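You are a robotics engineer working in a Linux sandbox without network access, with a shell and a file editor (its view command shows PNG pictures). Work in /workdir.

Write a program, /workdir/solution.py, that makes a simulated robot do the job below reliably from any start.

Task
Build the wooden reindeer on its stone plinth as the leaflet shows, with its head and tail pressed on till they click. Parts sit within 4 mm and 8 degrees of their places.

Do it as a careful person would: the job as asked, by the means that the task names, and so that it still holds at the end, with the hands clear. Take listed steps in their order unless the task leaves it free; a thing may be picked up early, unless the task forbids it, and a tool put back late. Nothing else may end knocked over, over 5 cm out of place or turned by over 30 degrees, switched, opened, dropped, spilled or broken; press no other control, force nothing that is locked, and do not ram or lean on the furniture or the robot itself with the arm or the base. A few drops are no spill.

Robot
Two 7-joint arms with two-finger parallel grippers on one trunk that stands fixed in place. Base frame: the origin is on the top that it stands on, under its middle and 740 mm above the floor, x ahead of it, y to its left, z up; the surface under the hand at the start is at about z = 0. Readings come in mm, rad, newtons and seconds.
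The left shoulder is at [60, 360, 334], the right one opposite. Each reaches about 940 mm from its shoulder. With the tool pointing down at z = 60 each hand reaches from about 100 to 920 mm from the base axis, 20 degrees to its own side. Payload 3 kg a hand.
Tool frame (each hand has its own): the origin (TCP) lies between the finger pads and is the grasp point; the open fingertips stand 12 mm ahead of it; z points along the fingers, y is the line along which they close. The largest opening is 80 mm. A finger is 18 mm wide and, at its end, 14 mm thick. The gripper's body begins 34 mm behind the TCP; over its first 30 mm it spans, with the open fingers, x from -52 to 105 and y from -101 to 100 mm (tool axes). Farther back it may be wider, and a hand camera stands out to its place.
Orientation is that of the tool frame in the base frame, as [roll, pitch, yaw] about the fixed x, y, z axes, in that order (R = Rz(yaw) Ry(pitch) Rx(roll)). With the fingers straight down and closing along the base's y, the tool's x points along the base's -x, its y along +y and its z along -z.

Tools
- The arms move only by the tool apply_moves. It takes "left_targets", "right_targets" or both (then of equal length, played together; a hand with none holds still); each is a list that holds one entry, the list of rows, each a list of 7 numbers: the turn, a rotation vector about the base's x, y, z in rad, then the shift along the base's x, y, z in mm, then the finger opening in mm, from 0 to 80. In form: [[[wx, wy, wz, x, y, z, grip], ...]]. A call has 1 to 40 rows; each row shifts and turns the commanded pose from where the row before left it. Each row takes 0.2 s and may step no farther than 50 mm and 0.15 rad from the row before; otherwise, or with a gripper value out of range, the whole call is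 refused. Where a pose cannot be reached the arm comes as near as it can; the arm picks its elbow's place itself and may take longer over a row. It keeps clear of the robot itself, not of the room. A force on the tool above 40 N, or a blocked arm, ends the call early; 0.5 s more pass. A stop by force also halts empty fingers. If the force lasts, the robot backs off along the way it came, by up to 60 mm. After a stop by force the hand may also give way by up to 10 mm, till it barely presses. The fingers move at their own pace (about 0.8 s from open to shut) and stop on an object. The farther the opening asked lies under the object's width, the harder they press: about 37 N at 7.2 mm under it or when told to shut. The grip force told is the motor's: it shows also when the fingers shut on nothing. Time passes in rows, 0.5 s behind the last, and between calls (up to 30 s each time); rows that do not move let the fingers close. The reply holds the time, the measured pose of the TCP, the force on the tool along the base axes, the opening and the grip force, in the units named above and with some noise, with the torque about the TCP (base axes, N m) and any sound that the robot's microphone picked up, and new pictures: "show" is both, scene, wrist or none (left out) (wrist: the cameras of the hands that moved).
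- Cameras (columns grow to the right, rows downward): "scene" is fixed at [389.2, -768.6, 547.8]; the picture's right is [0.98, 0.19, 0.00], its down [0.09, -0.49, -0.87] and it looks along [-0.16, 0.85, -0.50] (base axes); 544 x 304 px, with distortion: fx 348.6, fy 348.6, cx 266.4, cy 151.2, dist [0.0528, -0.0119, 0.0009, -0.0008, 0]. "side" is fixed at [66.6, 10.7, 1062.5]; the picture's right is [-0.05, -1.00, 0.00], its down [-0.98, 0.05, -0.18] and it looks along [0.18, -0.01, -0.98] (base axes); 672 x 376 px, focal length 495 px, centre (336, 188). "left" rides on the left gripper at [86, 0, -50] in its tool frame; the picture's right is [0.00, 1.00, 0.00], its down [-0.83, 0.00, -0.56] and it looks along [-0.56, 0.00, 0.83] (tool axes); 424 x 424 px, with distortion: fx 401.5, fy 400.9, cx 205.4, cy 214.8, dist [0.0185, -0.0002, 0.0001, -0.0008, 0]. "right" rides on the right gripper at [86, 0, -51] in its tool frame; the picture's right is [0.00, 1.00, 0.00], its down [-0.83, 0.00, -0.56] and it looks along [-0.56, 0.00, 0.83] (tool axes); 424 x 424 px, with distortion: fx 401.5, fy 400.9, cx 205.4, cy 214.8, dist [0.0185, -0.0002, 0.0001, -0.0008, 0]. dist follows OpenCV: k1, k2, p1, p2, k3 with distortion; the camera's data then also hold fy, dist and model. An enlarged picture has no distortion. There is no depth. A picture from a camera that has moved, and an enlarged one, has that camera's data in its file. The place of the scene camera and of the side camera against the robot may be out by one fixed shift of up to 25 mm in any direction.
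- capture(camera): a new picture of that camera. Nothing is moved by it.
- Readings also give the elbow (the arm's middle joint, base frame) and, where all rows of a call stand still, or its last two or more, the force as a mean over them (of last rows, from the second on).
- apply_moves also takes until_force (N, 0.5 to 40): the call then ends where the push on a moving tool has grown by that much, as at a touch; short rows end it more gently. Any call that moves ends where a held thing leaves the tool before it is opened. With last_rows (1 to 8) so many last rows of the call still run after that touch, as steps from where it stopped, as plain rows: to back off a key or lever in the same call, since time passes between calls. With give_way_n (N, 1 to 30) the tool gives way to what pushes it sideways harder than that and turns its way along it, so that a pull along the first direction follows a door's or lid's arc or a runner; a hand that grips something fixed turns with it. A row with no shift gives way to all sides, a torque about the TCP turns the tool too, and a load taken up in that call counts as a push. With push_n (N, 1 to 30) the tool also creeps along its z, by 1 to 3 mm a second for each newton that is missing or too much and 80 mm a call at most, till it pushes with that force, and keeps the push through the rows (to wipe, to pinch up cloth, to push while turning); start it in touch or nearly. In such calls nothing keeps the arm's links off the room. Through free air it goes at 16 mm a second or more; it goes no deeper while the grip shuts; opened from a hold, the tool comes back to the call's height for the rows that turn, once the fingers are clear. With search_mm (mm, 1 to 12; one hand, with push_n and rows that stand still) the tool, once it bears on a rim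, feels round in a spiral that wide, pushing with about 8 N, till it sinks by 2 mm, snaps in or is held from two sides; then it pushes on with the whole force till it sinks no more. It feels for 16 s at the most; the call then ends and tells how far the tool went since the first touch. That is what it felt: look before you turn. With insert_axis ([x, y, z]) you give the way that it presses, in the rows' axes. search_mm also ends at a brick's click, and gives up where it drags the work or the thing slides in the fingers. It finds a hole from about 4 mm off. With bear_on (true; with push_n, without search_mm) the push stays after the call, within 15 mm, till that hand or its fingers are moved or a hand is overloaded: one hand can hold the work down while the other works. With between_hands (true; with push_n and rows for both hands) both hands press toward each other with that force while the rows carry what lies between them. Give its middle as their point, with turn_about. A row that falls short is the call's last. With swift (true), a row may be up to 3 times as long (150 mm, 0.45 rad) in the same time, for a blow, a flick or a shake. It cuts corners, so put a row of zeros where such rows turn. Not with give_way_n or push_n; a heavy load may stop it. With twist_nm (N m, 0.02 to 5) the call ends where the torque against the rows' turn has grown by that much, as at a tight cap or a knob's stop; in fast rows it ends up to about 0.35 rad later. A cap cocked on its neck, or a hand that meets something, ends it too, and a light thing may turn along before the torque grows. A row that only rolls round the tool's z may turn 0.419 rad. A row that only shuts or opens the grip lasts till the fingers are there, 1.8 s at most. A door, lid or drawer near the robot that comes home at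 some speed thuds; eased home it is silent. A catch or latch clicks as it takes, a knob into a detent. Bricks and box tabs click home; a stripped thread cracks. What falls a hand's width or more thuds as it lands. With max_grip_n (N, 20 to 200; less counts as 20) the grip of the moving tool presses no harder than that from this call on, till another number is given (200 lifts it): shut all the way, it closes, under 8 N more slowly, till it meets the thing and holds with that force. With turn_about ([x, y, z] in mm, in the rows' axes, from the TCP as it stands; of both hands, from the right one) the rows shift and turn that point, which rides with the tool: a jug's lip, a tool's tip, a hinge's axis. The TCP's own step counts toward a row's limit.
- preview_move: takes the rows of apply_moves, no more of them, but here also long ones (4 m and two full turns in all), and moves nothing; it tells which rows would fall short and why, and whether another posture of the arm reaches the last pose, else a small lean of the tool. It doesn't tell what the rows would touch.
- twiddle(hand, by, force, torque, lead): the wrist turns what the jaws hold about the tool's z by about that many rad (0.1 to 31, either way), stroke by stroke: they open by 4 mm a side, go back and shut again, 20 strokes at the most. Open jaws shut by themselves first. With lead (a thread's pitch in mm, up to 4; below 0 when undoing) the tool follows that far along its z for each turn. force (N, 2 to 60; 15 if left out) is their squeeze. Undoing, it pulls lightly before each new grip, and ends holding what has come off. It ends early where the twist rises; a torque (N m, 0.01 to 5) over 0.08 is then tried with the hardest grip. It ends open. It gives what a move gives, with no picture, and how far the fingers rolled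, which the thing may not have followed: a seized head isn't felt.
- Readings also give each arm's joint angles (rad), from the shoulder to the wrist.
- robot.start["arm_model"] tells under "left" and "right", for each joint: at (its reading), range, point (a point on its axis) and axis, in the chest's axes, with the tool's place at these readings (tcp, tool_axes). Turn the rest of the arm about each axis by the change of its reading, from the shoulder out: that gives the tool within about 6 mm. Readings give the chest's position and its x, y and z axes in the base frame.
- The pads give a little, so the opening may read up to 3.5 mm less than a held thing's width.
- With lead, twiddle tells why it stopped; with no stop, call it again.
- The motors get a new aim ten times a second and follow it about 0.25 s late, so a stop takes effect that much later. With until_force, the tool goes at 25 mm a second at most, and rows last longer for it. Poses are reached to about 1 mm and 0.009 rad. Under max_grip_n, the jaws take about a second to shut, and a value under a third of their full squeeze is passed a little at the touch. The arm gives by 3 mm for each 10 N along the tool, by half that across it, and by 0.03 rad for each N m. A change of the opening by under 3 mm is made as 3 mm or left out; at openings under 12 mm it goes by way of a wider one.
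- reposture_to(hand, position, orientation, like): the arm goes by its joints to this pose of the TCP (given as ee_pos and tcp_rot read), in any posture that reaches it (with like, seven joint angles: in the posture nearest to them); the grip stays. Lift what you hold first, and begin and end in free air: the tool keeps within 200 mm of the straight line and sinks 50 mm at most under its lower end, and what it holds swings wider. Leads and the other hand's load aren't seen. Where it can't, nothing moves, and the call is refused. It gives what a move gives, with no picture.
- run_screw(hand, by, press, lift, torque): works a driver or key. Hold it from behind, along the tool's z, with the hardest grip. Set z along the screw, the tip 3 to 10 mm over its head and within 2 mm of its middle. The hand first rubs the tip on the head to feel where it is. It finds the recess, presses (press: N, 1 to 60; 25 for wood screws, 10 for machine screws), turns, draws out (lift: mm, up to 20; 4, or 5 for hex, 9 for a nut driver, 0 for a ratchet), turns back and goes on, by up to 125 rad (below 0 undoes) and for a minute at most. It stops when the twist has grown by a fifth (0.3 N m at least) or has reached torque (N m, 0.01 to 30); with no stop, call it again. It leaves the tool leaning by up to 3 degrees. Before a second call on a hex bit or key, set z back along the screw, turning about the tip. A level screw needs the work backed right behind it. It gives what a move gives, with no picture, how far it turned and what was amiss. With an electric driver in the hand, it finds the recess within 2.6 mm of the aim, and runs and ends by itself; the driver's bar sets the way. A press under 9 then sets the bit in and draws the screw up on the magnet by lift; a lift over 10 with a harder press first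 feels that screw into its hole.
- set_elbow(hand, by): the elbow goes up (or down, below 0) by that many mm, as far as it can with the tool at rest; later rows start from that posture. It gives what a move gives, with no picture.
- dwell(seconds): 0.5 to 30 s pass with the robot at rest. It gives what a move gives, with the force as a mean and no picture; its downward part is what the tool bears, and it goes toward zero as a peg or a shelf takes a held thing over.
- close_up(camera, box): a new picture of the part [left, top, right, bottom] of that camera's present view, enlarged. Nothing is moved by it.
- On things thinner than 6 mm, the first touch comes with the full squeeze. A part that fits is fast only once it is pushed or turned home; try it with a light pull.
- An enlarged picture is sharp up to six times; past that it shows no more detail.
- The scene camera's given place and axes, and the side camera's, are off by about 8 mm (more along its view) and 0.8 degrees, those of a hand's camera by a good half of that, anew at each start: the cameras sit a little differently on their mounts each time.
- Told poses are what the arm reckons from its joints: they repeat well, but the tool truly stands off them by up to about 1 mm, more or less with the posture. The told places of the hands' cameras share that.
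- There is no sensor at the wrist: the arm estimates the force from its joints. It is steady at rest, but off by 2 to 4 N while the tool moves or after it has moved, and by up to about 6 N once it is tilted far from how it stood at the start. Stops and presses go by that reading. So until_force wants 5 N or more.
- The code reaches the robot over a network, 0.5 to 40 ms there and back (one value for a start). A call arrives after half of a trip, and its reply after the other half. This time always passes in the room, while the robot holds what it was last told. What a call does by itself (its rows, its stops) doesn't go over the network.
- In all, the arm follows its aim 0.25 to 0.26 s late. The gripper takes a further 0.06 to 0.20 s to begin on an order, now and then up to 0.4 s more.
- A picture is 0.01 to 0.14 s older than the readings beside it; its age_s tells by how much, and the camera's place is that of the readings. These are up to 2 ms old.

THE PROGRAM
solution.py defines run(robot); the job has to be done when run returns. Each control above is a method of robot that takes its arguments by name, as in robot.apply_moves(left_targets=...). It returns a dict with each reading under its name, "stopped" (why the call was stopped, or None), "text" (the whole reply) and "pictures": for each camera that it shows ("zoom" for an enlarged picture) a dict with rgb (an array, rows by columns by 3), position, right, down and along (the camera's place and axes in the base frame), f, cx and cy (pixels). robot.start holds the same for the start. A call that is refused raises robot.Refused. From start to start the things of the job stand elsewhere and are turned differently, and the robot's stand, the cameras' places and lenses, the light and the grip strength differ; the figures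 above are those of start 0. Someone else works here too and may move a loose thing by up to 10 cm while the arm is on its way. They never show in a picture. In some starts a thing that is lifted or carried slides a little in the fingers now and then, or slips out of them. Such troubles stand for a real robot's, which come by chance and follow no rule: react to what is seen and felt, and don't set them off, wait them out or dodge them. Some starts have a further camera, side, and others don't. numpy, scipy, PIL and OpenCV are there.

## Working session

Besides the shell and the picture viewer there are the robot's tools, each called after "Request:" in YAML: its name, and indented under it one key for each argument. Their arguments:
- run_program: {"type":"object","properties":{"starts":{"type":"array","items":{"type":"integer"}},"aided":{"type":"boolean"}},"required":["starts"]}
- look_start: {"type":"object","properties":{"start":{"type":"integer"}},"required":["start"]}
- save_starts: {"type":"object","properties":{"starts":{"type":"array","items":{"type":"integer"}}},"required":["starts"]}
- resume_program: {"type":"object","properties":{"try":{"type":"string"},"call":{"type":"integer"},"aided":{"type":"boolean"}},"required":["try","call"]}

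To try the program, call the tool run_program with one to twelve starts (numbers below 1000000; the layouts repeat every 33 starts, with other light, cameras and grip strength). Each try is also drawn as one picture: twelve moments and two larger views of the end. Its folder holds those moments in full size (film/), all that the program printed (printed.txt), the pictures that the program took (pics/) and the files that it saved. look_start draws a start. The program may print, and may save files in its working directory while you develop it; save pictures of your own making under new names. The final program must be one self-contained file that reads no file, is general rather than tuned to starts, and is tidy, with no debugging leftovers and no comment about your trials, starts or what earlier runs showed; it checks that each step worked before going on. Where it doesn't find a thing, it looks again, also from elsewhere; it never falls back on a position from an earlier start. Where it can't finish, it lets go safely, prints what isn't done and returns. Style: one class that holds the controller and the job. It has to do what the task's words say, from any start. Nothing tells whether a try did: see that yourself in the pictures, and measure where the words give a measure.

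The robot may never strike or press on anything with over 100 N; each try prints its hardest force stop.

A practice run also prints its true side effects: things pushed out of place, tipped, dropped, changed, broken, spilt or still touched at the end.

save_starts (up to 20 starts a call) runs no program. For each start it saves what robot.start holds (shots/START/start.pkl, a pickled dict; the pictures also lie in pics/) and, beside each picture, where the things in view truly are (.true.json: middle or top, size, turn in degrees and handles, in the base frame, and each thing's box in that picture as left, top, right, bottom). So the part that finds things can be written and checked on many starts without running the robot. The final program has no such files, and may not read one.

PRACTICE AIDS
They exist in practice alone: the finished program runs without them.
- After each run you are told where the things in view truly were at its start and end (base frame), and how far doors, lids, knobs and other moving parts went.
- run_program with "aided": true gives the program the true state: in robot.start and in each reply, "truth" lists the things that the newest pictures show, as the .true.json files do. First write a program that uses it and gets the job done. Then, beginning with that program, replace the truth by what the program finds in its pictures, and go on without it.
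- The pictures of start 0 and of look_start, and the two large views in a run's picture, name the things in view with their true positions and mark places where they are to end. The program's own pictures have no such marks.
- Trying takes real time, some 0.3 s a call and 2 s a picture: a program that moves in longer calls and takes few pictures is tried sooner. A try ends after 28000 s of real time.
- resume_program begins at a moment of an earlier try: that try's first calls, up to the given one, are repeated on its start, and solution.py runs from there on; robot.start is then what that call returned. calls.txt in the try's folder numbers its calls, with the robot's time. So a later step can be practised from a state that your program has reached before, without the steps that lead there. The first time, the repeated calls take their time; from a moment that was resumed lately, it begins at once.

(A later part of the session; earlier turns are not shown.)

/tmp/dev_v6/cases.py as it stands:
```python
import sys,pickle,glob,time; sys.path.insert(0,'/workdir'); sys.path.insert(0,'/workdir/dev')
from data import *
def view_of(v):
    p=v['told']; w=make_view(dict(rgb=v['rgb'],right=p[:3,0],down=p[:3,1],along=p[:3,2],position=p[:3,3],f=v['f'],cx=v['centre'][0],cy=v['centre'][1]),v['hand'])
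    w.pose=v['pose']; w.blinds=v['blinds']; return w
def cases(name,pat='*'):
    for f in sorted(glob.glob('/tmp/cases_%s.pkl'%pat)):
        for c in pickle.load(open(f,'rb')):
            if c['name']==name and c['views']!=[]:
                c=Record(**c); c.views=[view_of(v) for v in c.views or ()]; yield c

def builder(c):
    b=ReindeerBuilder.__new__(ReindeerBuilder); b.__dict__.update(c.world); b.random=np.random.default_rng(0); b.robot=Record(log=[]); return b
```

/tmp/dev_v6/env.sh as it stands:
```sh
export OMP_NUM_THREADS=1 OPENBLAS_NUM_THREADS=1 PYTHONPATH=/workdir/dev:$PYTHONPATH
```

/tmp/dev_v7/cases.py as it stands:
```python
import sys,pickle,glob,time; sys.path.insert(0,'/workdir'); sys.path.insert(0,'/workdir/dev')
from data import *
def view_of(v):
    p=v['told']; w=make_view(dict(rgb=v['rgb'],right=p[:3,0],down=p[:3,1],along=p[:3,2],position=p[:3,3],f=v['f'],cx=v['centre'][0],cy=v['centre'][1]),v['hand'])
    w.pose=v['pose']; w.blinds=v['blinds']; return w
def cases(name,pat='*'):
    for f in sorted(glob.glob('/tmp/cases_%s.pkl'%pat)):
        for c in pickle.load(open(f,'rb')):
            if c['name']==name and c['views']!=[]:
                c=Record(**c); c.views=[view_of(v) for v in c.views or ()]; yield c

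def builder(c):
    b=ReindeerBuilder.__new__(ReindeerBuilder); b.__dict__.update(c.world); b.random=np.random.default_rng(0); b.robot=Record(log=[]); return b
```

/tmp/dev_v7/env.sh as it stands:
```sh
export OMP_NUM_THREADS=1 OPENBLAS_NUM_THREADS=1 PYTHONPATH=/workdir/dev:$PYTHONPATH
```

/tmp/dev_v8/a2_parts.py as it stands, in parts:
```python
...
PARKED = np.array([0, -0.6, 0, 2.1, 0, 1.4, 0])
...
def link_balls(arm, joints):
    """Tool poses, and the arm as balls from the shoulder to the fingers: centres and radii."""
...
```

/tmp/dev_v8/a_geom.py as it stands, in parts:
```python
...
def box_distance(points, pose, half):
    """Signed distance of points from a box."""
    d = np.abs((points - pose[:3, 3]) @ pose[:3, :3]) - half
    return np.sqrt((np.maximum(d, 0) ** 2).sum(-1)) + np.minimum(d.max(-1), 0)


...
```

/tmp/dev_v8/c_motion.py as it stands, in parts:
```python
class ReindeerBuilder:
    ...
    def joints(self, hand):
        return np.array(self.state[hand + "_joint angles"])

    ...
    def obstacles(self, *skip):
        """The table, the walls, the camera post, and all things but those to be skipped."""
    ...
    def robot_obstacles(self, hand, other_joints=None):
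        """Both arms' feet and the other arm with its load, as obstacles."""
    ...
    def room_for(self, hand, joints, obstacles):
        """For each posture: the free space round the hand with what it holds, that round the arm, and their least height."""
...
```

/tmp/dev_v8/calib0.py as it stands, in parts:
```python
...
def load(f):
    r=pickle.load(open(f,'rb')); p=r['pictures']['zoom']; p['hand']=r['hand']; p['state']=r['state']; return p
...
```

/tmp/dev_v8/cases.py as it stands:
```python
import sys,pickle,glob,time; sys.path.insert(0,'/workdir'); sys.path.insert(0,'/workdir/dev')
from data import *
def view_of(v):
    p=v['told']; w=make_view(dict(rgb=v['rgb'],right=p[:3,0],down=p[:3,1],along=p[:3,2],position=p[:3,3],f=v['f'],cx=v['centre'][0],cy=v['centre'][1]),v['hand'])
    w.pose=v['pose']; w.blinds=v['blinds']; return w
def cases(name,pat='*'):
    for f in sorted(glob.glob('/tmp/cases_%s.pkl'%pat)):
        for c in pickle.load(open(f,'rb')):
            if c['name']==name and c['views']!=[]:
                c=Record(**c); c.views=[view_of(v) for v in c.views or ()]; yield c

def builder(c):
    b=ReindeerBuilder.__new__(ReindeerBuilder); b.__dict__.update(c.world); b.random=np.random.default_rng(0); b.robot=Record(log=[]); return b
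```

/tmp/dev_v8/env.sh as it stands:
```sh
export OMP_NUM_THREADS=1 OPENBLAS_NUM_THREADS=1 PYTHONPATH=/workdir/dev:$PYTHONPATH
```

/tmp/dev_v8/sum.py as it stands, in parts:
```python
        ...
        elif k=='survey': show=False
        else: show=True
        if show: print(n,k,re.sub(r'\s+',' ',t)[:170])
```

Request:
run_program:
  starts: [313,346]

```text
start 313: the program ran to its end; ended at 868 s after 522 calls; force stops 0; side effects: none; picture: runs/026_start313/film.png
truly, at the start (base frame, mm): stone plinth middle [321.0, 64.0, 11.0], turned 126.0 degrees; leg pair middle [218.0, 331.0, 53.0], turned -104.0 degrees; leg pair middle [235.0, 399.0, 53.0], turned -104.0 degrees; reindeer body middle [350.0, 439.0, 60.0], turned -55.0 degrees; red collar middle [158.0, -237.0, 6.0], turned 178.0 degrees; antler middle [350.0, -126.0, 44.0], turned -86.0 degrees; antler middle [354.0, -186.0, 44.0], turned -86.0 degrees; reindeer head middle [257.0, -219.0, 34.0], turned -86.0 degrees; white tail middle [347.0, -387.0, 8.0], turned 154.0 degrees; reindeer leaflet middle [605.0, 307.0, 133.0], turned -91.0 degrees; second reindeer parts board middle [341.0, -212.0, 13.0], turned -86.0 degrees
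truly, at the end (base frame, mm): stone plinth middle [321.0, 64.0, 11.0], turned 126.0 degrees; leg pair middle [297.0, 96.0, 57.0], turned -54.0 degrees; leg pair middle [344.0, 32.0, 57.0], turned -54.0 degrees; reindeer body middle [322.0, 64.0, 134.0], turned -54.0 degrees; red collar middle [347.0, 29.0, 138.0], turned 171.0 degrees; antler middle [323.0, 15.0, 222.0], turned 126.0 degrees; antler middle [368.0, 47.0, 222.0], turned -54.0 degrees; reindeer head middle [356.0, 16.0, 180.0], turned -54.0 degrees; white tail middle [293.0, 103.0, 140.0], turned -82.0 degrees

start 346: the program ran to its end; ended at 1586 s after 674 calls; force stops 0; side effects: none; picture: runs/026_start346/film.png
truly, at the start (base frame, mm): stone plinth middle [321.0, 64.0, 11.0], turned 126.0 degrees; leg pair middle [218.0, 331.0, 53.0], turned -104.0 degrees; leg pair middle [235.0, 399.0, 53.0], turned -104.0 degrees; reindeer body middle [350.0, 439.0, 60.0], turned -55.0 degrees; red collar middle [158.0, -237.0, 6.0], turned 178.0 degrees; antler middle [350.0, -126.0, 44.0], turned -86.0 degrees; antler middle [354.0, -186.0, 44.0], turned -86.0 degrees; reindeer head middle [257.0, -219.0, 34.0], turned -86.0 degrees; white tail middle [347.0, -387.0, 8.0], turned 154.0 degrees; reindeer leaflet middle [605.0, 307.0, 133.0], turned -91.0 degrees; second reindeer parts board middle [341.0, -212.0, 13.0], turned -86.0 degrees; first reindeer parts board middle [321.0, 393.0, 9.0], turned -104.0 degrees
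truly, at the end (base frame, mm): stone plinth middle [321.0, 64.0, 11.0], turned 126.0 degrees; leg pair middle [297.0, 96.0, 57.0], turned -54.0 degrees; leg pair middle [344.0, 32.0, 57.0], turned -54.0 degrees; reindeer body middle [321.0, 63.0, 134.0], turned -54.0 degrees; red collar middle [347.0, 29.0, 138.0], turned 171.0 degrees; antler middle [549.0, -425.0, 10.0], turned -60.0 degrees; antler middle [368.0, 47.0, 222.0], turned -54.0 degrees; reindeer head middle [356.0, 16.0, 181.0], turned -54.0 degrees; white tail middle [347.0, -387.0, 8.0], turned 154.0 degrees
ENDED BY ine 2311, in run
    try: b.build()
         ~~~~~~~^^
  File "solution.py", line 2153, in build
    raise RuntimeError(f"the {kind} could not be fitted")
RuntimeError: the antler could not be fitted
```

```bash
cd /workdir && . dev/env.sh && python dev/sum.py 026 | cut -c1-200; echo; grep -E "PREVIEW" runs/026*/trace.txt | cut -c1-420
```

```text
== 026_start313
52 come_near True right last reposture_to dq [-0.01 -0. 0.01 0. -0.01 -0. 0. ] 
103 come_near True right last reposture_to dq [ 0.01 -0. -0.01 -0. 0.01 0.01 -0. ] 
122 route LOW left FAILED 
122 travel FAILED left [-1.5 -1.35 2.04 1.03 0.62 2.39 0.56] (4s)
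122 route LOW left FAILED 
122 travel FAILED left [ 0.69 -0.6 1.87 2.78 0.03 1.18 1.26] (4s)
122 route LOW left FAILED 
122 travel FAILED left [-1.72 -0.33 -1.98 2.91 -1.21 1.68 -1.18] (3s)
159 pick True gap 42.1 force [-0.9 0. -1.4] shift [ 3.11 -1.86 -0.4 ] agree [0.73] 
STOP 161 reposture_to stopped (left hand): the held thing left the tool
NOTE 161 [('heard', 'thud'), ('stopped (left hand)', 'the held thing left the tool')]
161 travel FAILED left [ 0.59 -0.06 0.27 2.56 -0.01 0.91 -3.22] 
161 carry_over FAILED 
163 fit_part body FALSE (6s)
185 search [320.1 64.1 22. ] yaw 126.1 tilt 0.1 boards ['[320. 392.7 18.3] yaw 76.3 tilt 0.1', '[ 341. -213.1 18.6] yaw 94.2 tilt 0.1']
397 route LOW left FAILED 
397 travel FAILED left [ 1.29 -0.76 0.03 2.92 -0.76 0.93 1.19] (5s)
397 route LOW left FAILED (4s)
397 travel FAILED left [ 0.56 -0.85 1.09 2.87 2.73 -0.17 -0.33] (7s)
397 route LOW left FAILED (3s)
397 travel FAILED left [-0.41 -0.43 2.74 2.88 -1.12 1.76 0.07] (5s)
397 route LOW left FAILED (4s)
397 travel FAILED left [ 0.76 -1.01 1.32 2.91 2.52 -0.35 0.89] (6s)
425 pick False gap 28.9 force [ 0.3 -2.5 1.6] shift [0. 0. 0.] agree [0.07] 
425 fit_part tail FALSE (10s)
459 search [320.1 64.1 22. ] yaw 126.1 tilt 0.1 boards ['[320. 392.7 18.3] yaw 76.3 tilt 0.1', '[ 340.7 -211.7 18.6] yaw 94.1 tilt 0.0']
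459 best_plan left cost 6.6 w 17 hold [ 8.2 0. 16.3] slant 33 60
493 measure False agree [0.65] n 2 inhand [-0.5 0.5 -0. 0.8 0.4 2.6] off [-0.2 0. -0.2 0.3 0.1 14.2] 
493 line_up FAILED (4s)
real 995 cpu 251 mem 451
== 026_start346
53 come_near True right last reposture_to dq [-0.01 0. 0.02 -0. -0.02 0. 0.01] 
73 route LOW left FAILED 
73 travel FAILED left [-1.61 -1.44 2.04 0.71 0.4 2.04 -2.68] (4s)
73 route LOW left 5 
104 come_near True right last reposture_to dq [-0.02 0.01 0.03 0. -0.04 -0. 0.02] 
124 route LOW left FAILED 
124 travel FAILED left [ 1.36 0.44 0.88 2.89 -1.31 1.79 -0.44] (4s)
124 route LOW left FAILED 
124 travel FAILED left [ 0.55 -0.71 2. 2.66 -0.04 1.41 0.56] (4s)
124 route LOW left FAILED 
124 travel FAILED left [-2.08 0.84 -1.31 2.91 -0.3 1.1 -1.31] (3s)
221 measure True agree [0.82] n 2 inhand [ 0.5 -0.3 -0. 1. 0.5 4.4] off [-0.4 0.1 0.3 -0.2 -0.6 63.9] 
STOP 261 reposture_to stopped (left hand): the held thing left the tool
261 travel FAILED left [ 0.58 -0.03 0.29 2.33 -0.01 1.1 -0.07] 
261 carry_over FAILED 
263 fit_part head FALSE (5s)
330 come_near True right last apply_moves dq [-0.19 0. 0.19 0. -0.02 -0. 0.02] 
350 route LOW left FAILED (3s)
350 travel FAILED left [ 1.26 -0.76 0.07 2.92 -0.72 0.93 1.16] (5s)
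350 route LOW left FAILED (4s)
350 travel FAILED left [ 1.6 1.35 -1.05 0.78 -0.05 2.32 -2.3 ] (6s)
350 route LOW left FAILED (5s)
350 travel FAILED left [ 0.58 -0.85 1.09 2.87 2.7 -0.18 -0.3 ] (7s)
350 route LOW left FAILED (3s)
350 travel FAILED left [-0.36 -0.43 2.71 2.89 -1.11 1.75 0.05] (5s)
350 route LOW left FAILED (3s)
350 travel FAILED left [-1.6 -1.29 2.24 0.9 -0.04 2.49 -0.33] (5s)
REFUSED reposture_to it found no way there; nothing moved
REFUSED reposture_to it found no way there; nothing moved
372 route LOW left FAILED 
372 travel FAILED left [ 0. -0.6 0. 2.1 0. 1.4 0. ] 
372 park FAILED left 
373 route LOW left FAILED 
373 travel FAILED left [ 0. -0.6 0. 2.1 0. 1.4 0. ] 
373 park FAILED left 
377 route LOW left FAILED 
377 travel FAILED left [ 0. -0.6 0. 2.1 0. 1.4 0. ] 
377 park FAILED left 
378 route LOW left FAILED 
378 travel FAILED left [ 0. -0.6 0. 2.1 0. 1.4 0. ] 
378 park FAILED left 
391 route LOW left FAILED 
391 travel FAILED left [ 0. -0.6 0. 2.1 0. 1.4 0. ] 
391 park FAILED left 
394 route LOW left FAILED 
394 travel FAILED left [ 0. -0.6 0. 2.1 0. 1.4 0. ] 
394 park FAILED left 
396 route LOW left FAILED 
396 travel FAILED left [ 0.07 -0.06 -0.11 2.65 1.05 1.62 -0.72] (4s)
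396 route LOW left FAILED (3s)
396 travel FAILED left [ 0.08 -0.8 0.34 2.92 1.05 0.95 -2.25] (5s)
396 route LOW left FAILED 
396 travel FAILED left [-0.3 0.53 0.12 2.54 1.24 1.94 0.1 ] (4s)
396 route LOW left FAILED 
396 travel FAILED left [ 2.74 -1.11 -1.47 1.52 -0.68 1.8 -2.49] (4s)
396 route LOW left FAILED 
396 travel FAILED left [ 1. -0.69 -0.82 2.84 -2.68 -0.33 1.3 ] (4s)
396 route LOW left FAILED (3s)
396 travel FAILED left [-0.49 0.41 1.1 1.89 0.15 1.44 -2.77] (5s)
396 route LOW left FAILED (3s)
396 travel FAILED left [-0.25 -1.44 0.57 2.92 0.95 1.42 -1.79] (5s)
396 look FAILED (31s)
396 watch FAILED (31s)
396 fit_part antler FALSE (57s)
397 route LOW left FAILED 
397 travel FAILED left [ 0. -0.6 0. 2.1 0. 1.4 0. ] 
397 park FAILED left 
398 route LOW left FAILED 
398 travel FAILED left [ 0. -0.6 0. 2.1 0. 1.4 0. ] 
398 park FAILED left 
403 lay_down laid at [ 551. -424. 39.] 
403 put_away PUT AWAY (5s)
403 route LOW left FAILED 
403 travel FAILED left [ 0. -0.6 0. 2.1 0. 1.4 0. ] 
403 park FAILED left 
404 route LOW left FAILED 
404 travel FAILED left [ 0. -0.6 0. 2.1 0. 1.4 0. ] 
404 park FAILED left 
409 route LOW left FAILED 
409 travel FAILED left [-0.15 -0.38 0.02 2.29 0.12 1.9 0.56] 
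409 route LOW left FAILED 
409 travel FAILED left [-1.38 -1.17 0.25 2.78 0.72 1.7 1.68] 
409 route LOW left FAILED 
409 travel FAILED left [ 1.18 -0.86 0.16 2.75 -0.14 2.03 0.33] 
409 route LOW left FAILED 
409 travel FAILED left [ 0.11 0.46 1.32 2.27 -0.5 2.18 0.08] 
409 route LOW left FAILED 
409 travel FAILED left [ 2.38 -0.28 0.38 2.75 -0.02 1.98 -0.11] 
409 route LOW left FAILED 
409 travel FAILED left [ 0.91 -0.5 -1.02 2.31 -0.25 1.29 -3.34] 
409 look FAILED (14s)
409 route LOW left FAILED 
409 travel FAILED left [ 0.05 -0.48 0.16 2.34 -0.15 1.75 -0.01] 
409 route LOW left FAILED 
409 travel FAILED left [-1.4 -0.91 0.63 2.57 1.01 1.49 1.81] 
409 route LOW left FAILED 
409 travel FAILED left [ 0.32 0.38 0.27 1.66 -0.55 2.12 -0.44] 
409 route LOW left FAILED 
409 travel FAILED left [ 1.45 0.69 -1.59 1.88 0.68 1.59 1.84] 
409 route LOW left FAILED 
409 travel FAILED left [-1.23 -0.37 1.41 2.07 0.36 1.41 1.84] (4s)
409 route LOW left FAILED 
409 travel FAILED left [ 0.59 -1.15 0.18 2.91 -0.02 1.54 1.08] 
409 look FAILED (16s)
409 route LOW left FAILED 
409 travel FAILED left [ 0.06 -0.18 0.12 2.08 0.4 1.61 0.32] 
409 route LOW left FAILED 
409 travel FAILED left [-1.18 -0.57 1.19 2.1 1.08 1.36 1.84] (4s)
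409 route LOW left FAILED 
409 travel FAILED left [ 1.5 0.35 -1.02 1.66 0.49 1.42 1.84] 
409 route LOW left FAILED 
409 travel FAILED left [ 0.09 -1.3 0.68 2.91 0.82 1.29 0.49] 
409 route LOW left FAILED 
409 travel FAILED left [ 1.55 -0.43 -0.25 2.53 -0.55 1.51 0.67] 
409 route LOW left FAILED 
409 travel FAILED left [-1.44 -1.07 0.77 2.92 1.14 2.15 -0.41] 
409 look FAILED (16s)
409 route LOW left FAILED 
409 travel FAILED left [ 0.13 -0.13 0.2 2.1 0.46 1.86 0.34] 
409 route LOW left FAILED 
409 travel FAILED left [-0.35 -1.34 0.36 2.85 0.97 1.93 0.77] 
409 route LOW left FAILED 
409 travel FAILED left [-0.91 -0.25 1.43 2. 0.72 1.5 1.84] (4s)
409 route LOW left FAILED 
409 travel FAILED left [ 1.08 -0.85 0.22 2.63 0.11 1.55 0.55] 
409 route LOW left FAILED 
409 travel FAILED left [ 0.43 0.53 0.42 1.31 -0.23 2.17 -0.7 ] 
409 route LOW left FAILED 
409 travel FAILED left [ 2.25 -0.42 0.55 2.89 -0.63 1.7 -0.54] 
409 look FAILED (15s)
409 route LOW left FAILED 
409 travel FAILED left [ 0. -0.6 0. 2.1 0. 1.4 0. ] 
409 park FAILED left 
418 search [320.5 64.5 22.2] yaw 126.1 tilt 0.1 boards ['[321.3 393.2 18.5] yaw 76.2 tilt 0.1', '[ 340.1 -211.2 18.7] yaw 94.1 tilt 0.1']
418 route LOW left FAILED 
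418 travel FAILED left [ 0. -0.6 0. 2.1 0. 1.4 0. ] 
418 park FAILED left 
418 route LOW left FAILED 
418 travel FAILED left [ 0. -0.6 0. 2.1 0. 1.4 0. ] 
418 park FAILED left 
431 route LOW left FAILED 
431 travel FAILED left [ 0. -0.6 0. 2.1 0. 1.4 0. ] 
431 park FAILED left 
433 route LOW left FAILED 
433 travel FAILED left [ 0. -0.6 0. 2.1 0. 1.4 0. ] 
433 park FAILED left 
436 route LOW left FAILED 
436 travel FAILED left [-0.03 0.12 -0.14 2.75 1.25 1.78 -0.38] (3s)
436 route LOW left FAILED 
436 travel FAILED left [ 0.82 -0.67 0.82 2.87 2.54 -0.34 -1.12] 
436 route LOW left FAILED 
436 travel FAILED left [ 1.56 1.33 -0.94 0.7 -0.11 2.37 -2.25] (3s)
436 route LOW left FAILED 
436 travel FAILED left [-0.1 -0.87 0.17 2.87 0.78 1.35 -1.43] (4s)
436 route LOW left FAILED 
436 travel FAILED left [ 1.14 -0.87 0.26 2.75 -0.26 1.18 0.81] 
436 route LOW left FAILED 
436 travel FAILED left [-0.46 0.24 0.11 2.59 1.13 1.91 0.3 ] (3s)
436 route LOW left FAILED 
436 travel FAILED left [-0.71 -0.93 0.58 2.92 1.1 1.69 -1.87] (4s)
436 look FAILED (24s)
436 watch FAILED (24s)
436 fit_part antler FALSE (116s)
437 route LOW left FAILED 
437 travel FAILED left [ 0. -0.6 0. 2.1 0. 1.4 0. ] 
437 park FAILED left 
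439 route LOW left FAILED 
439 travel FAILED left [ 0. -0.6 0. 2.1 0. 1.4 0. ] 
439 park FAILED left 
444 lay_down laid at [ 551. -424. 26.] 
444 put_away PUT AWAY (5s)
444 route LOW left FAILED 
444 travel FAILED left [ 0. -0.6 0. 2.1 0. 1.4 0. ] 
444 park FAILED left 
445 route LOW left FAILED 
445 travel FAILED left [ 0. -0.6 0. 2.1 0. 1.4 0. ] 
445 park FAILED left 
450 route LOW left FAILED 
450 travel FAILED left [ 0. -0.6 0. 2.1 0. 1.4 0. ] 
450 park FAILED left 
451 route LOW left FAILED 
451 travel FAILED left [ 0. -0.6 0. 2.1 0. 1.4 0. ] 
451 park FAILED left 
464 route LOW left FAILED 
464 travel FAILED left [ 0. -0.6 0. 2.1 0. 1.4 0. ] 
464 park FAILED left 
465 route LOW left FAILED 
465 travel FAILED left [ 0. -0.6 0. 2.1 0. 1.4 0. ] 
465 park FAILED left 
468 route LOW left FAILED 
468 travel FAILED left [-0.05 0.12 -0.11 2.75 1.25 1.78 -0.38] (3s)
468 route LOW left FAILED 
468 travel FAILED left [ 1.13 -0.76 0.25 2.91 -0.58 0.88 1.11] 
468 route LOW left FAILED 
468 travel FAILED left [ 1.2 0.68 0.19 1.6 -0.8 2.1 -1.7 ] 
468 route LOW left FAILED 
468 travel FAILED left [ 0.29 -1.6 0.76 2.91 0.69 1.34 -0.49] 
468 route LOW left FAILED 
468 travel FAILED left [ 2.35 -1.11 -0.5 2.86 -1.07 1.88 0.7 ] 
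468 route LOW left FAILED 
468 travel FAILED left [-0.02 -0.86 0.1 2.87 0.74 1.31 -1.39] (3s)
468 route LOW left FAILED 
468 travel FAILED left [-0.54 0.33 0.13 2.66 0.99 1.89 -0.54] (3s)
468 look FAILED (21s)
468 watch FAILED (21s)
468 fit_part antler FALSE (46s)
469 route LOW left FAILED 
469 travel FAILED left [ 0. -0.6 0. 2.1 0. 1.4 0. ] 
469 park FAILED left 
471 route LOW left FAILED 
471 travel FAILED left [ 0. -0.6 0. 2.1 0. 1.4 0. ] 
471 park FAILED left 
476 lay_down laid at [ 550. -424. 16.] 
476 put_away PUT AWAY (5s)
476 route LOW left FAILED 
476 travel FAILED left [ 0. -0.6 0. 2.1 0. 1.4 0. ] 
476 park FAILED left 
477 route LOW left FAILED 
477 travel FAILED left [ 0. -0.6 0. 2.1 0. 1.4 0. ] 
477 park FAILED left 
482 route LOW left FAILED 
482 travel FAILED left [ 0. -0.6 0. 2.1 0. 1.4 0. ] 
482 park FAILED left 
484 route LOW left FAILED 
484 travel FAILED left [ 0. -0.6 0. 2.1 0. 1.4 0. ] 
484 park FAILED left 
497 route LOW left FAILED 
497 travel FAILED left [ 0. -0.6 0. 2.1 0. 1.4 0. ] 
497 park FAILED left 
498 route LOW left FAILED 
498 travel FAILED left [ 0. -0.6 0. 2.1 0. 1.4 0. ] 
498 park FAILED left 
501 route LOW left FAILED 
501 travel FAILED left [-0.03 0.12 -0.14 2.75 1.25 1.78 -0.38] (3s)
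501 route LOW left FAILED 
501 travel FAILED left [ 1.07 -0.77 0.31 2.92 -0.53 0.86 1.07] 
501 route LOW left FAILED 
501 travel FAILED left [ 1.27 0.8 0.13 1.5 -0.83 2.2 -1.82] 
501 route LOW left FAILED 
501 travel FAILED left [ 0.28 -1.61 0.77 2.9 0.7 1.35 -0.5 ] 
501 route LOW left FAILED 
501 travel FAILED left [-0.15 -0.87 0.21 2.86 0.81 1.38 -1.45] 
501 route LOW left FAILED 
501 travel FAILED left [ 1.63 -0.97 0.03 2.92 -0.78 1.4 0.39] 
501 route LOW left FAILED 
501 travel FAILED left [-0.9 -0.12 0.22 2.8 1.18 1.88 1.06] 
501 look FAILED (18s)
501 watch FAILED (18s)
501 fit_part antler FALSE (41s)
502 route LOW left FAILED 
502 travel FAILED left [ 0. -0.6 0. 2.1 0. 1.4 0. ] 
502 park FAILED left 
504 route LOW left FAILED 
504 travel FAILED left [ 0. -0.6 0. 2.1 0. 1.4 0. ] 
504 park FAILED left 
509 lay_down laid at [ 550. -424. 16.] 
509 put_away PUT AWAY (4s)
509 route LOW left FAILED 
509 travel FAILED left [ 0. -0.6 0. 2.1 0. 1.4 0. ] 
509 park FAILED left 
510 route LOW left FAILED 
510 travel FAILED left [ 0. -0.6 0. 2.1 0. 1.4 0. ] 
510 park FAILED left 
515 route LOW left FAILED 
515 travel FAILED left [ 0. -0.6 0. 2.1 0. 1.4 0. ] 
515 park FAILED left 
517 route LOW left FAILED 
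517 travel FAILED left [ 0. -0.6 0. 2.1 0. 1.4 0. ] 
517 park FAILED left 
529 route LOW left FAILED 
529 travel FAILED left [ 0. -0.6 0. 2.1 0. 1.4 0. ] 
529 park FAILED left 
530 route LOW left FAILED 
530 travel FAILED left [ 0. -0.6 0. 2.1 0. 1.4 0. ] 
530 park FAILED left 
533 route LOW left FAILED 
533 travel FAILED left [-0.14 0.12 -0.02 2.75 1.24 1.77 -0.38] 
533 route LOW left FAILED 
533 travel FAILED left [ 1.07 -0.77 0.31 2.92 -0.53 0.86 1.07] 
533 route LOW left FAILED 
533 travel FAILED left [ 1.45 1.42 -0.82 0.65 -0.17 2.64 -0.95] 
533 route LOW left FAILED 
533 travel FAILED left [ 0.38 -1.52 0.72 2.92 0.6 1.27 -0.41] 
533 route LOW left FAILED 
533 travel FAILED left [ 0.07 -0.44 -0.15 2.69 0.74 1.51 -1.01] 
533 route LOW left FAILED 
533 travel FAILED left [ 1.88 -0.98 -0.17 2.9 -0.9 1.55 0.5 ] 
533 route LOW left FAILED 
533 travel FAILED left [-0.71 -0.93 0.58 2.92 1.1 1.69 -1.87] (3s)
533 look FAILED (19s)
533 watch FAILED (19s)
533 fit_part antler FALSE (42s)
534 route LOW left FAILED 
534 travel FAILED left [ 0. -0.6 0. 2.1 0. 1.4 0. ] 
534 park FAILED left 
536 route LOW left FAILED 
536 travel FAILED left [ 0. -0.6 0. 2.1 0. 1.4 0. ] 
536 park FAILED left 
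541 lay_down laid at [ 550. -424. 16.] 
541 put_away PUT AWAY (5s)
541 route LOW left FAILED 
541 travel FAILED left [ 0. -0.6 0. 2.1 0. 1.4 0. ] 
541 park FAILED left 
542 route LOW left FAILED 
542 travel FAILED left [ 0. -0.6 0. 2.1 0. 1.4 0. ] 
542 park FAILED left 
547 route LOW left FAILED 
547 travel FAILED left [ 0. -0.6 0. 2.1 0. 1.4 0. ] 
547 park FAILED left 
549 route LOW left FAILED 
549 travel FAILED left [ 0. -0.6 0. 2.1 0. 1.4 0. ] 
549 park FAILED left 
561 route LOW left FAILED 
561 travel FAILED left [ 0. -0.6 0. 2.1 0. 1.4 0. ] 
561 park FAILED left 
562 route LOW left FAILED 
562 travel FAILED left [ 0. -0.6 0. 2.1 0. 1.4 0. ] 
562 park FAILED left 
565 route LOW left FAILED 
565 travel FAILED left [-0.03 0.12 -0.14 2.75 1.25 1.78 -0.38] 
565 route LOW left FAILED 
565 travel FAILED left [ 1.08 -0.77 0.31 2.92 -0.53 0.86 1.07] 
565 route LOW left FAILED 
565 travel FAILED left [-1.66 -1.46 2.21 0.65 -0.1 2.63 -1.01] 
565 route LOW left FAILED 
565 travel FAILED left [ 0.38 -1.52 0.72 2.92 0.6 1.27 -0.41] 
565 route LOW left FAILED 
565 travel FAILED left [ 2.29 -1.09 -0.46 2.86 -1.05 1.83 0.67] 
565 route LOW left FAILED 
565 travel FAILED left [ 0.07 -0.44 -0.15 2.69 0.74 1.51 -1.01] 
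565 route LOW left FAILED 
565 travel FAILED left [-1.33 0.33 0.79 2.85 1.24 1.63 0.85] (3s)
565 look FAILED (19s)
565 watch FAILED (19s)
565 fit_part antler FALSE (43s)
566 route LOW left FAILED 
566 travel FAILED left [ 0. -0.6 0. 2.1 0. 1.4 0. ] 
566 park FAILED left 
568 route LOW left FAILED 
568 travel FAILED left [ 0. -0.6 0. 2.1 0. 1.4 0. ] 
568 park FAILED left 
573 lay_down laid at [ 550. -424. 16.] 
573 put_away PUT AWAY (5s)
573 route LOW left FAILED 
573 travel FAILED left [ 0. -0.6 0. 2.1 0. 1.4 0. ] 
573 park FAILED left 
574 route LOW left FAILED 
574 travel FAILED left [ 0. -0.6 0. 2.1 0. 1.4 0. ] 
574 park FAILED left 
579 route LOW left FAILED 
579 travel FAILED left [ 0. -0.6 0. 2.1 0. 1.4 0. ] 
579 park FAILED left 
581 route LOW left FAILED 
581 travel FAILED left [ 0. -0.6 0. 2.1 0. 1.4 0. ] 
581 park FAILED left 
594 route LOW left FAILED 
594 travel FAILED left [ 0. -0.6 0. 2.1 0. 1.4 0. ] 
594 park FAILED left 
595 route LOW left FAILED 
595 travel FAILED left [ 0. -0.6 0. 2.1 0. 1.4 0. ] 
595 park FAILED left 
598 route LOW left FAILED 
598 travel FAILED left [-0.09 0.12 -0.08 2.75 1.25 1.77 -0.38] 
598 route LOW left FAILED 
598 travel FAILED left [ 1.07 -0.77 0.31 2.92 -0.53 0.86 1.07] 
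598 route LOW left FAILED 
598 travel FAILED left [-0.7 0.29 0.43 2.9 1.5 1.71 0.7 ] (3s)
598 route LOW left FAILED 
598 travel FAILED left [-0.54 -0.98 0.51 2.83 0.98 1.62 -1.62] (3s)
598 route LOW left FAILED 
598 travel FAILED left [ 0.38 -1.52 0.72 2.92 0.6 1.27 -0.41] 
598 route LOW left FAILED 
598 travel FAILED left [ 1.62 -0.97 0.03 2.92 -0.78 1.4 0.39] 
598 route LOW left FAILED 
598 travel FAILED left [-1.34 -0.15 0.66 2.79 1.2 1.94 1.04] 
598 look FAILED (20s)
598 watch FAILED (20s)
598 fit_part antler FALSE (43s)
599 route LOW left FAILED 
599 travel FAILED left [ 0. -0.6 0. 2.1 0. 1.4 0. ] 
599 park FAILED left 
601 route LOW left FAILED 
601 travel FAILED left [ 0. -0.6 0. 2.1 0. 1.4 0. ] 
601 park FAILED left 
606 lay_down laid at [ 551. -424. 15.] 
606 put_away PUT AWAY (4s)
606 route LOW left FAILED 
606 travel FAILED left [ 0. -0.6 0. 2.1 0. 1.4 0. ] 
606 park FAILED left 
607 route LOW left FAILED 
607 travel FAILED left [ 0. -0.6 0. 2.1 0. 1.4 0. ] 
607 park FAILED left 
613 route LOW left FAILED 
613 travel FAILED left [ 0. -0.6 0. 2.1 0. 1.4 0. ] 
613 park FAILED left 
615 route LOW left FAILED 
615 travel FAILED left [ 0. -0.6 0. 2.1 0. 1.4 0. ] 
615 park FAILED left 
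628 route LOW left FAILED 
628 travel FAILED left [ 0. -0.6 0. 2.1 0. 1.4 0. ] 
628 park FAILED left 
629 route LOW left FAILED 
629 travel FAILED left [ 0. -0.6 0. 2.1 0. 1.4 0. ] 
629 park FAILED left 
632 route LOW left FAILED 
632 travel FAILED left [-0.29 0.29 0.11 2.65 1.27 1.83 0.22] (3s)
632 route LOW left FAILED 
632 travel FAILED left [ 0.83 -0.67 0.82 2.88 2.53 -0.34 -1.1 ] 
632 route LOW left FAILED 
632 travel FAILED left [ 1.19 0.68 0.2 1.6 -0.8 2.1 -1.7 ] 
632 route LOW left FAILED 
632 travel FAILED left [-0.5 -0.96 0.48 2.83 0.96 1.59 -1.6 ] (3s)
632 route LOW left FAILED 
632 travel FAILED left [ 1.62 -0.97 0.03 2.92 -0.78 1.4 0.39] 
632 route LOW left FAILED 
632 travel FAILED left [ 0.37 -1.53 0.73 2.92 0.61 1.28 -0.41] 
632 route LOW left FAILED 
632 travel FAILED left [-0.14 -0.17 -0.33 2.57 0.68 1.91 -0.71] 
632 look FAILED (19s)
632 watch FAILED (19s)
632 fit_part antler FALSE (43s)
633 route LOW left FAILED 
633 travel FAILED left [ 0. -0.6 0. 2.1 0. 1.4 0. ] 
633 park FAILED left 
635 route LOW left FAILED 
635 travel FAILED left [ 0. -0.6 0. 2.1 0. 1.4 0. ] 
635 park FAILED left 
640 lay_down laid at [ 550. -424. 16.] 
640 put_away PUT AWAY (5s)
640 route LOW left FAILED 
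640 travel FAILED left [ 0. -0.6 0. 2.1 0. 1.4 0. ] 
640 park FAILED left 
641 route LOW left FAILED 
641 travel FAILED left [ 0. -0.6 0. 2.1 0. 1.4 0. ] 
641 park FAILED left 
647 route LOW left FAILED 
647 travel FAILED left [ 0. -0.6 0. 2.1 0. 1.4 0. ] 
647 park FAILED left 
649 route LOW left FAILED 
649 travel FAILED left [ 0. -0.6 0. 2.1 0. 1.4 0. ] 
649 park FAILED left 
661 route LOW left FAILED 
661 travel FAILED left [ 0. -0.6 0. 2.1 0. 1.4 0. ] 
661 park FAILED left 
662 route LOW left FAILED 
662 travel FAILED left [ 0. -0.6 0. 2.1 0. 1.4 0. ] 
662 park FAILED left 
665 route LOW left FAILED 
665 travel FAILED left [-0.09 0.12 -0.08 2.75 1.25 1.77 -0.38] 
665 route LOW left FAILED 
665 travel FAILED left [ 1.34 -0.73 0.04 2.89 -0.74 0.97 1.23] 
665 route LOW left FAILED 
665 travel FAILED left [-0.7 0.29 0.43 2.9 1.5 1.71 0.7 ] (3s)
665 route LOW left FAILED 
665 travel FAILED left [ 0.29 -1.6 0.76 2.91 0.69 1.34 -0.49] 
665 route LOW left FAILED 
665 travel FAILED left [-0.22 -0.88 0.27 2.86 0.84 1.42 -1.48] (3s)
665 route LOW left FAILED 
665 travel FAILED left [ 2.02 -1. -0.27 2.88 -0.95 1.64 0.56] 
665 route LOW left FAILED 
665 travel FAILED left [ 0.17 0.28 -0.61 2.83 1.39 2. 0.76] 
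665 look FAILED (20s)
665 watch FAILED (20s)
665 fit_part antler FALSE (43s)
666 route LOW left FAILED 
666 travel FAILED left [ 0. -0.6 0. 2.1 0. 1.4 0. ] 
666 park FAILED left 
668 route LOW left FAILED 
668 travel FAILED left [ 0. -0.6 0. 2.1 0. 1.4 0. ] 
668 park FAILED left 
673 lay_down laid at [ 550. -424. 16.] 
673 put_away PUT AWAY (5s)
673 route LOW left FAILED 
673 travel FAILED left [ 0. -0.6 0. 2.1 0. 1.4 0. ] 
673 park FAILED left 
674 route LOW left FAILED 
674 travel FAILED left [ 0. -0.6 0. 2.1 0. 1.4 0. ] 
674 park FAILED left 
raise RuntimeError(f"the {kind} could not be fitted")
RuntimeError: the antler could not be fitted
real 2326 cpu 691 mem 377
```

```bash
cd /workdir && . dev/env.sh && sed -i 's/        else: show=True/        elif k in ("route","travel"): show=False\n        else: show=True/' dev/sum.py && cat dev/replay.py && cat > /tmp/t27.py <<'E'
import pickle,numpy as np,sys
np.set_printoptions(suppress=True,precision=2,linewidth=200)
log=pickle.load(open('/workdir/runs/%s/log.pkl'%sys.argv[1],'rb')); h=sys.argv[4]
for i in range(int(sys.argv[2]),int(sys.argv[3])):
    n,k,r=log[i]
    if n=='reposture_to' and k['hand']==h:
        print(i,'like',np.array(k['like']),'pos',np.round(k['position']), r if isinstance(r,str) else ('got',r[h+'_joint angles'],r[h+'_ee_pos']))
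E
python /tmp/t27.py 026_start346 320 380 left
```

```text
"""Replays a run's log through its own solution and dumps the fitting cases."""
import sys,pickle,importlib.util,copy,os
d='/workdir/runs/'+sys.argv[1]
spec=importlib.util.spec_from_file_location('sol',d+'/solution.py'); S=importlib.util.module_from_spec(spec); sys.modules['sol']=S; spec.loader.exec_module(S)
log=pickle.load(open(d+'/log.pkl','rb'))
class Ref(Exception): pass
class Fake:
    Refused=Ref
    def __init__(s): s.start=log[0][2]; s.i=0
    def __getattr__(s,name):
        def call(**k):
            s.i+=1; n,kk,rep=log[s.i]
            assert n==name,(s.i,n,name)
            if isinstance(rep,str): raise Ref(rep)
            return rep
        return call
os.makedirs('/tmp/rp',exist_ok=True); S._DIR='/tmp/rp'
cases=[]; B=S.ReindeerBuilder
def slim(v): return dict(rgb=v.rgb,told=v.told,pose=v.pose,f=v.f,centre=v.centre,hand=v.hand,blinds=list(v.blinds))
def th(t): return copy.copy(t)
def wrap(name,before,after):
    f=getattr(B,name)
    def g(self,*a,**k):
        n0=len(self._views); c=before(self,*a,**k); r=f(self,*a,**k)
        c.update(after(self,r,self._views[n0:])); c.update(name=name,call=fake.i,tints=self.tints,run=sys.argv[1]); cases.append(c); return r
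    setattr(B,name,g)
snap=B.snap
def snap2(self,*a,**k):
    v=snap(self,*a,**k); v.first=v.pose; return v
B.snap=snap2
def fresh(v): return dict(slim(v),pose=v.first)
wrap('measure',lambda s,hand,views,slack,*a:dict(views=[fresh(v) for v in views],thing=th(s.held(hand)),built=[th(b) for b in s.built],hand=hand,tool=s.tool(hand),slack=slack),lambda s,r,v:dict(result=r))
wrap('seen_on_seat',lambda s,kind,seat:dict(kind=kind,seat=seat,built=[th(b) for b in s.built]),lambda s,r,v:dict(result=r is not None,views=[fresh(w) for w in v]))
wrap('inspect',lambda s,t,*a:dict(boards=[th(b) for b in s.boards],thing=th(t),others=[th(b) for b in s.built+s.loose if b is not t]),lambda s,r,v:dict(result=r,views=[fresh(w) for w in v[:2]]))
wrap('reach_for',lambda s,t,plan:dict(boards=[th(b) for b in s.boards],hold=plan.hold,width=plan.width,margin=plan.margin,thing=S.make_thing(t.kind,plan.start),others=[th(b) for b in s.built+s.loose if b is not t]),lambda s,r,v:dict(result=r,views=[fresh(w) for w in v[:1]]))
def world(s): return dict(state={k:v for k,v in s.state.items() if k!='pictures'},arms=s.arms,load={h:copy.copy(l) for h,l in s.load.items()},built=[th(b) for b in s.built],loose=[th(b) for b in s.loose],boards=s.boards,bounds=s.bounds,sheet=s.sheet,mounts=s.mounts,misses=list(s.misses),aim=dict(s.aim),told_mount=s.told_mount,opening=dict(s.opening),decoys=list(s.decoys))
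wrap('travel',lambda s,hand,q,*a:dict(world=world(s),hand=hand,goal=q,views=None),lambda s,r,v:dict(result=r))
wrap('best_plan',lambda s,t:dict(world=world(s),index=[o is t for o in s.loose].index(True),views=None),lambda s,r,v:dict(result=r))
fake=Fake(); S.run(fake)
print(sys.argv[1],len(cases),fake.i,len(log)-1,S._OUT[-2][-200:])
pickle.dump(cases,open('/tmp/cases_%s.pkl'%sys.argv[1],'wb'))
320 like [ 0.  -0.6  0.   2.1  0.   1.4  0. ] pos [462. 360. 571.] ('got', [-0.009, -0.599, 0.005, 2.098, 0.003, 1.403, -0.002], [461.6, 360.4, 571.5])
342 like [-0.11 -0.12  0.09  2.36  0.69  1.58  0.09] pos [427. 235. 303.] ('got', [-0.084, -0.113, 0.065, 2.356, 0.691, 1.585, 0.093], [427.5, 234.7, 303.4])
343 like [-0.21  0.37  0.17  2.62  1.38  1.76  0.18] pos [370. 150. 195.] ('got', [-0.208, 0.374, 0.168, 2.615, 1.381, 1.772, 0.18], [370.1, 150.4, 194.9])
351 like [ 0.06 -0.6  -0.11  2.15  0.29  1.72  0.23] pos [394. 318. 525.] ('got', [0.052, -0.599, -0.103, 2.154, 0.295, 1.721, 0.23], [393.8, 318.3, 525.3])
352 like [ 0.65 -1.5   0.24  2.49  0.28  1.68  0.72] pos [ 94. 186. 560.] it found no way there; nothing moved
353 like [ 0.35 -1.05  0.07  2.32  0.29  1.7   0.48] pos [244. 205. 569.] ('got', [0.342, -1.049, 0.072, 2.321, 0.29, 1.703, 0.473], [244.1, 204.5, 569.7])
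354 like [ 0.65 -1.5   0.24  2.49  0.28  1.68  0.72] pos [ 94. 186. 560.] it found no way there; nothing moved
355 like [ 0.5  -1.27  0.15  2.41  0.29  1.69  0.6 ] pos [164. 185. 570.] ('got', [0.485, -1.278, 0.157, 2.405, 0.291, 1.695, 0.59], [164.0, 184.8, 569.9])
356 like [ 0.65 -1.5   0.24  2.49  0.28  1.68  0.72] pos [ 94. 186. 560.] ('got', [0.654, -1.497, 0.236, 2.491, 0.278, 1.681, 0.726], [94.3, 185.8, 559.4])
357 like [ 0.73 -1.6   0.43  2.9   0.44  1.37  0.74] pos [126. 136. 417.] ('got', [0.97, -1.51, 0.314, 2.92, 0.225, 1.283, 0.953], [126.6, 135.6, 416.7])
```

View /workdir/runs/026_start346/film.png

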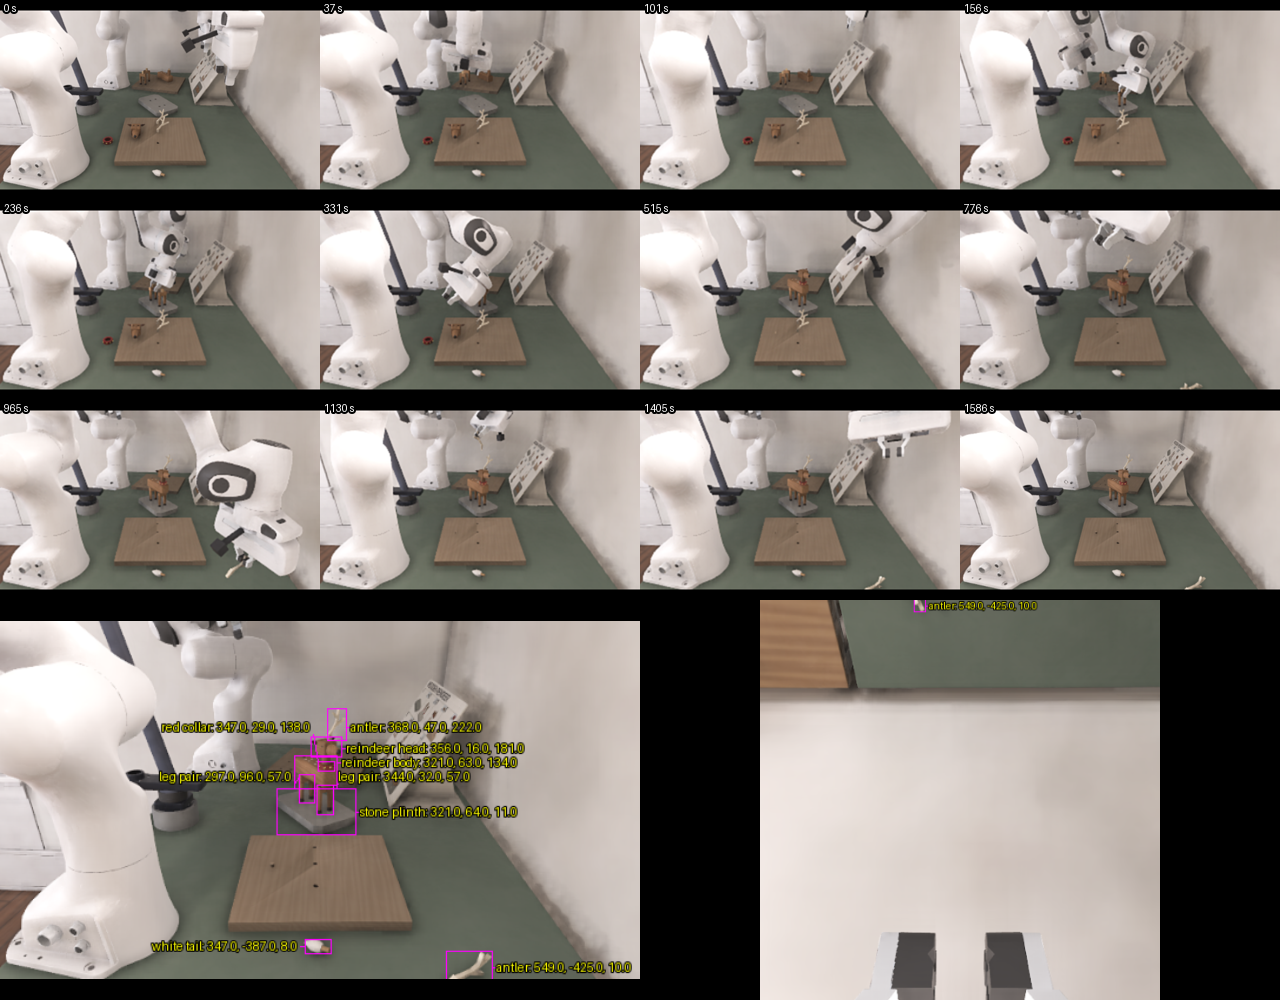

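```bash
cd /workdir && . dev/env.sh && sed -e 's/^            s.i+=1; n,kk,rep=log\[s.i\]/            s.i+=1; n,kk,rep=log[s.i]\n            if s.i>int(sys.argv[2]): raise KeyError("end")/' dev/replay.py > dev/replay2.py && time timeout 560 python dev/replay2.py 026_start346 374 | cut -c1-200
```

```text
ENDED BY = f(**k)
               ~^^^^^
  File "/workdir/dev/replay2.py", line 13, in call
    if s.i>int(sys.argv[2]): raise KeyError("end")
                             ^^^^^^^^^^^^^^^^^^^^^
KeyError: 'end'

026_start346 132 376 674 = f(**k)
               ~^^^^^
  File "/workdir/dev/replay2.py", line 13, in call
    if s.i>int(sys.argv[2]): raise KeyError("end")
                             ^^^^^^^^^^^^^^^^^^^^^
KeyError: 'end'

real	2m55.752s
user	2m50.946s
sys	0m0.746s
```

```bash
cd /workdir && . dev/env.sh && cat > /tmp/t28.py <<'E'
from cases import *
np.set_printoptions(suppress=True,precision=2,linewidth=200)
cs=[c for c in cases('travel','026_start346') if c.hand=='left' and c.call>=345]
for c in cs: print(c.call,c.result,c.goal)
c=[c for c in cs if c.call==372][0]; b=builder(c); h='left'
q=b.joints(h); obs=b.obstacles()+b.robot_obstacles(h)
print('q',q,'room',b.room_for(h,q[None],obs), 'limits',b.arms[h].low,b.arms[h].high)
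trail=np.array([q,[0.654,-1.497,0.236,2.491,0.278,1.681,0.726],[0.052,-0.599,-0.103,2.154,0.295,1.721,0.23],PARKED])
for a,d in zip(trail,trail[1:]):
    w=np.linspace(a,d,11); print(b.room_for(h,w,obs).T.round(0))
tool,ce,ra=link_balls(b.arms[h],q[None])
for i,o in enumerate(obs):
    d=box_distance(ce[0],o[0],o[1])-ra-o[2]
    if d[5:].min()<25: print(i,o[0][:3,3],o[1],o[2],5+d[5:].argmin(),d[5:].min())
own = np.linalg.norm(ce[:, 9:, None] - ce[:, None, :5], axis=3) - ra[9:, None] - ra[:5] - 4
print(own[0].round())
E
python /tmp/t28.py
```

```text
350 False [ 1.26 -0.76  0.07  2.92 -0.72  0.93  1.16]
350 False [ 1.6   1.35 -1.05  0.78 -0.05  2.32 -2.3 ]
350 False [ 0.58 -0.85  1.09  2.87  2.7  -0.18 -0.3 ]
350 False [-0.36 -0.43  2.71  2.89 -1.11  1.75  0.05]
350 False [-1.6  -1.29  2.24  0.9  -0.04  2.49 -0.33]
357 True [ 0.73 -1.6   0.43  2.9   0.44  1.37  0.74]
372 False [ 0.  -0.6  0.   2.1  0.   1.4  0. ]
373 False [ 0.  -0.6  0.   2.1  0.   1.4  0. ]
375 False [ 0.  -0.6  0.   2.1  0.   1.4  0. ]
q [ 0.97 -1.51  0.31  2.92  0.23  1.28  0.95] room [[ 40.  -41.2 267.9]] limits [-2.86 -1.73 -2.86  0.1  -2.86 -0.58 -3.65] [2.86 1.73 2.86 3.04 2.86 3.12 2.08]
[[ 40.  40.  40.  40.  40.  40.  40.  40.  40.  40.  40.]
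 [-41. -36. -32. -26. -21. -15. -10.  -4.   3.   9.  16.]
 [268. 268. 268. 268. 268. 268. 268. 268. 268. 268. 268.]]
[[ 40.  40.  40.  40.  40.  40.  40.  40.  40.  40.  40.]
 [ 16.  33.  31.  28.  24.  26.  40.  40.  40.  40.  40.]
 [268. 268. 268. 268. 268. 268. 268. 268. 268. 268. 268.]]
[[ 40.  40.  40.  40.  40.  40.  40.  40.  40.  40.  40.]
 [ 40.  40.  40.  40.  40.  40.  40.  40.  40.  40.  40.]
 [268. 268. 268. 268. 268. 268. 268. 268. 268. 268. 268.]]
2 [ 300. 1077.  750.] [1200.  423.  750.] 0.0 5 -35.20418683256048
[[122. 108. 103.  96. 131.]
 [162. 102. 123. 114. 146.]
 [133. 129. 120. 157. 225.]
 [190. 120. 147. 179. 241.]
 [153. 113. 123. 158. 225.]
 [246. 212. 221. 263. 329.]
 [213. 178. 187. 237. 312.]
 [197. 159. 169. 228. 311.]
 [186. 147. 157. 224. 312.]
 [148. 126. 125. 188. 275.]
 [242. 191. 208. 286. 382.]
 [208. 163. 176. 255. 352.]
 [176. 136. 146. 225. 322.]
 [143. 111. 116. 195. 293.]
 [111.  89.  87. 166. 265.]
 [190. 107. 140. 209. 300.]
 [199. 178. 178. 260. 359.]
 [138. 111. 112. 203. 309.]
 [227. 180. 195. 282. 385.]
 [183. 144. 153. 242. 346.]]
```

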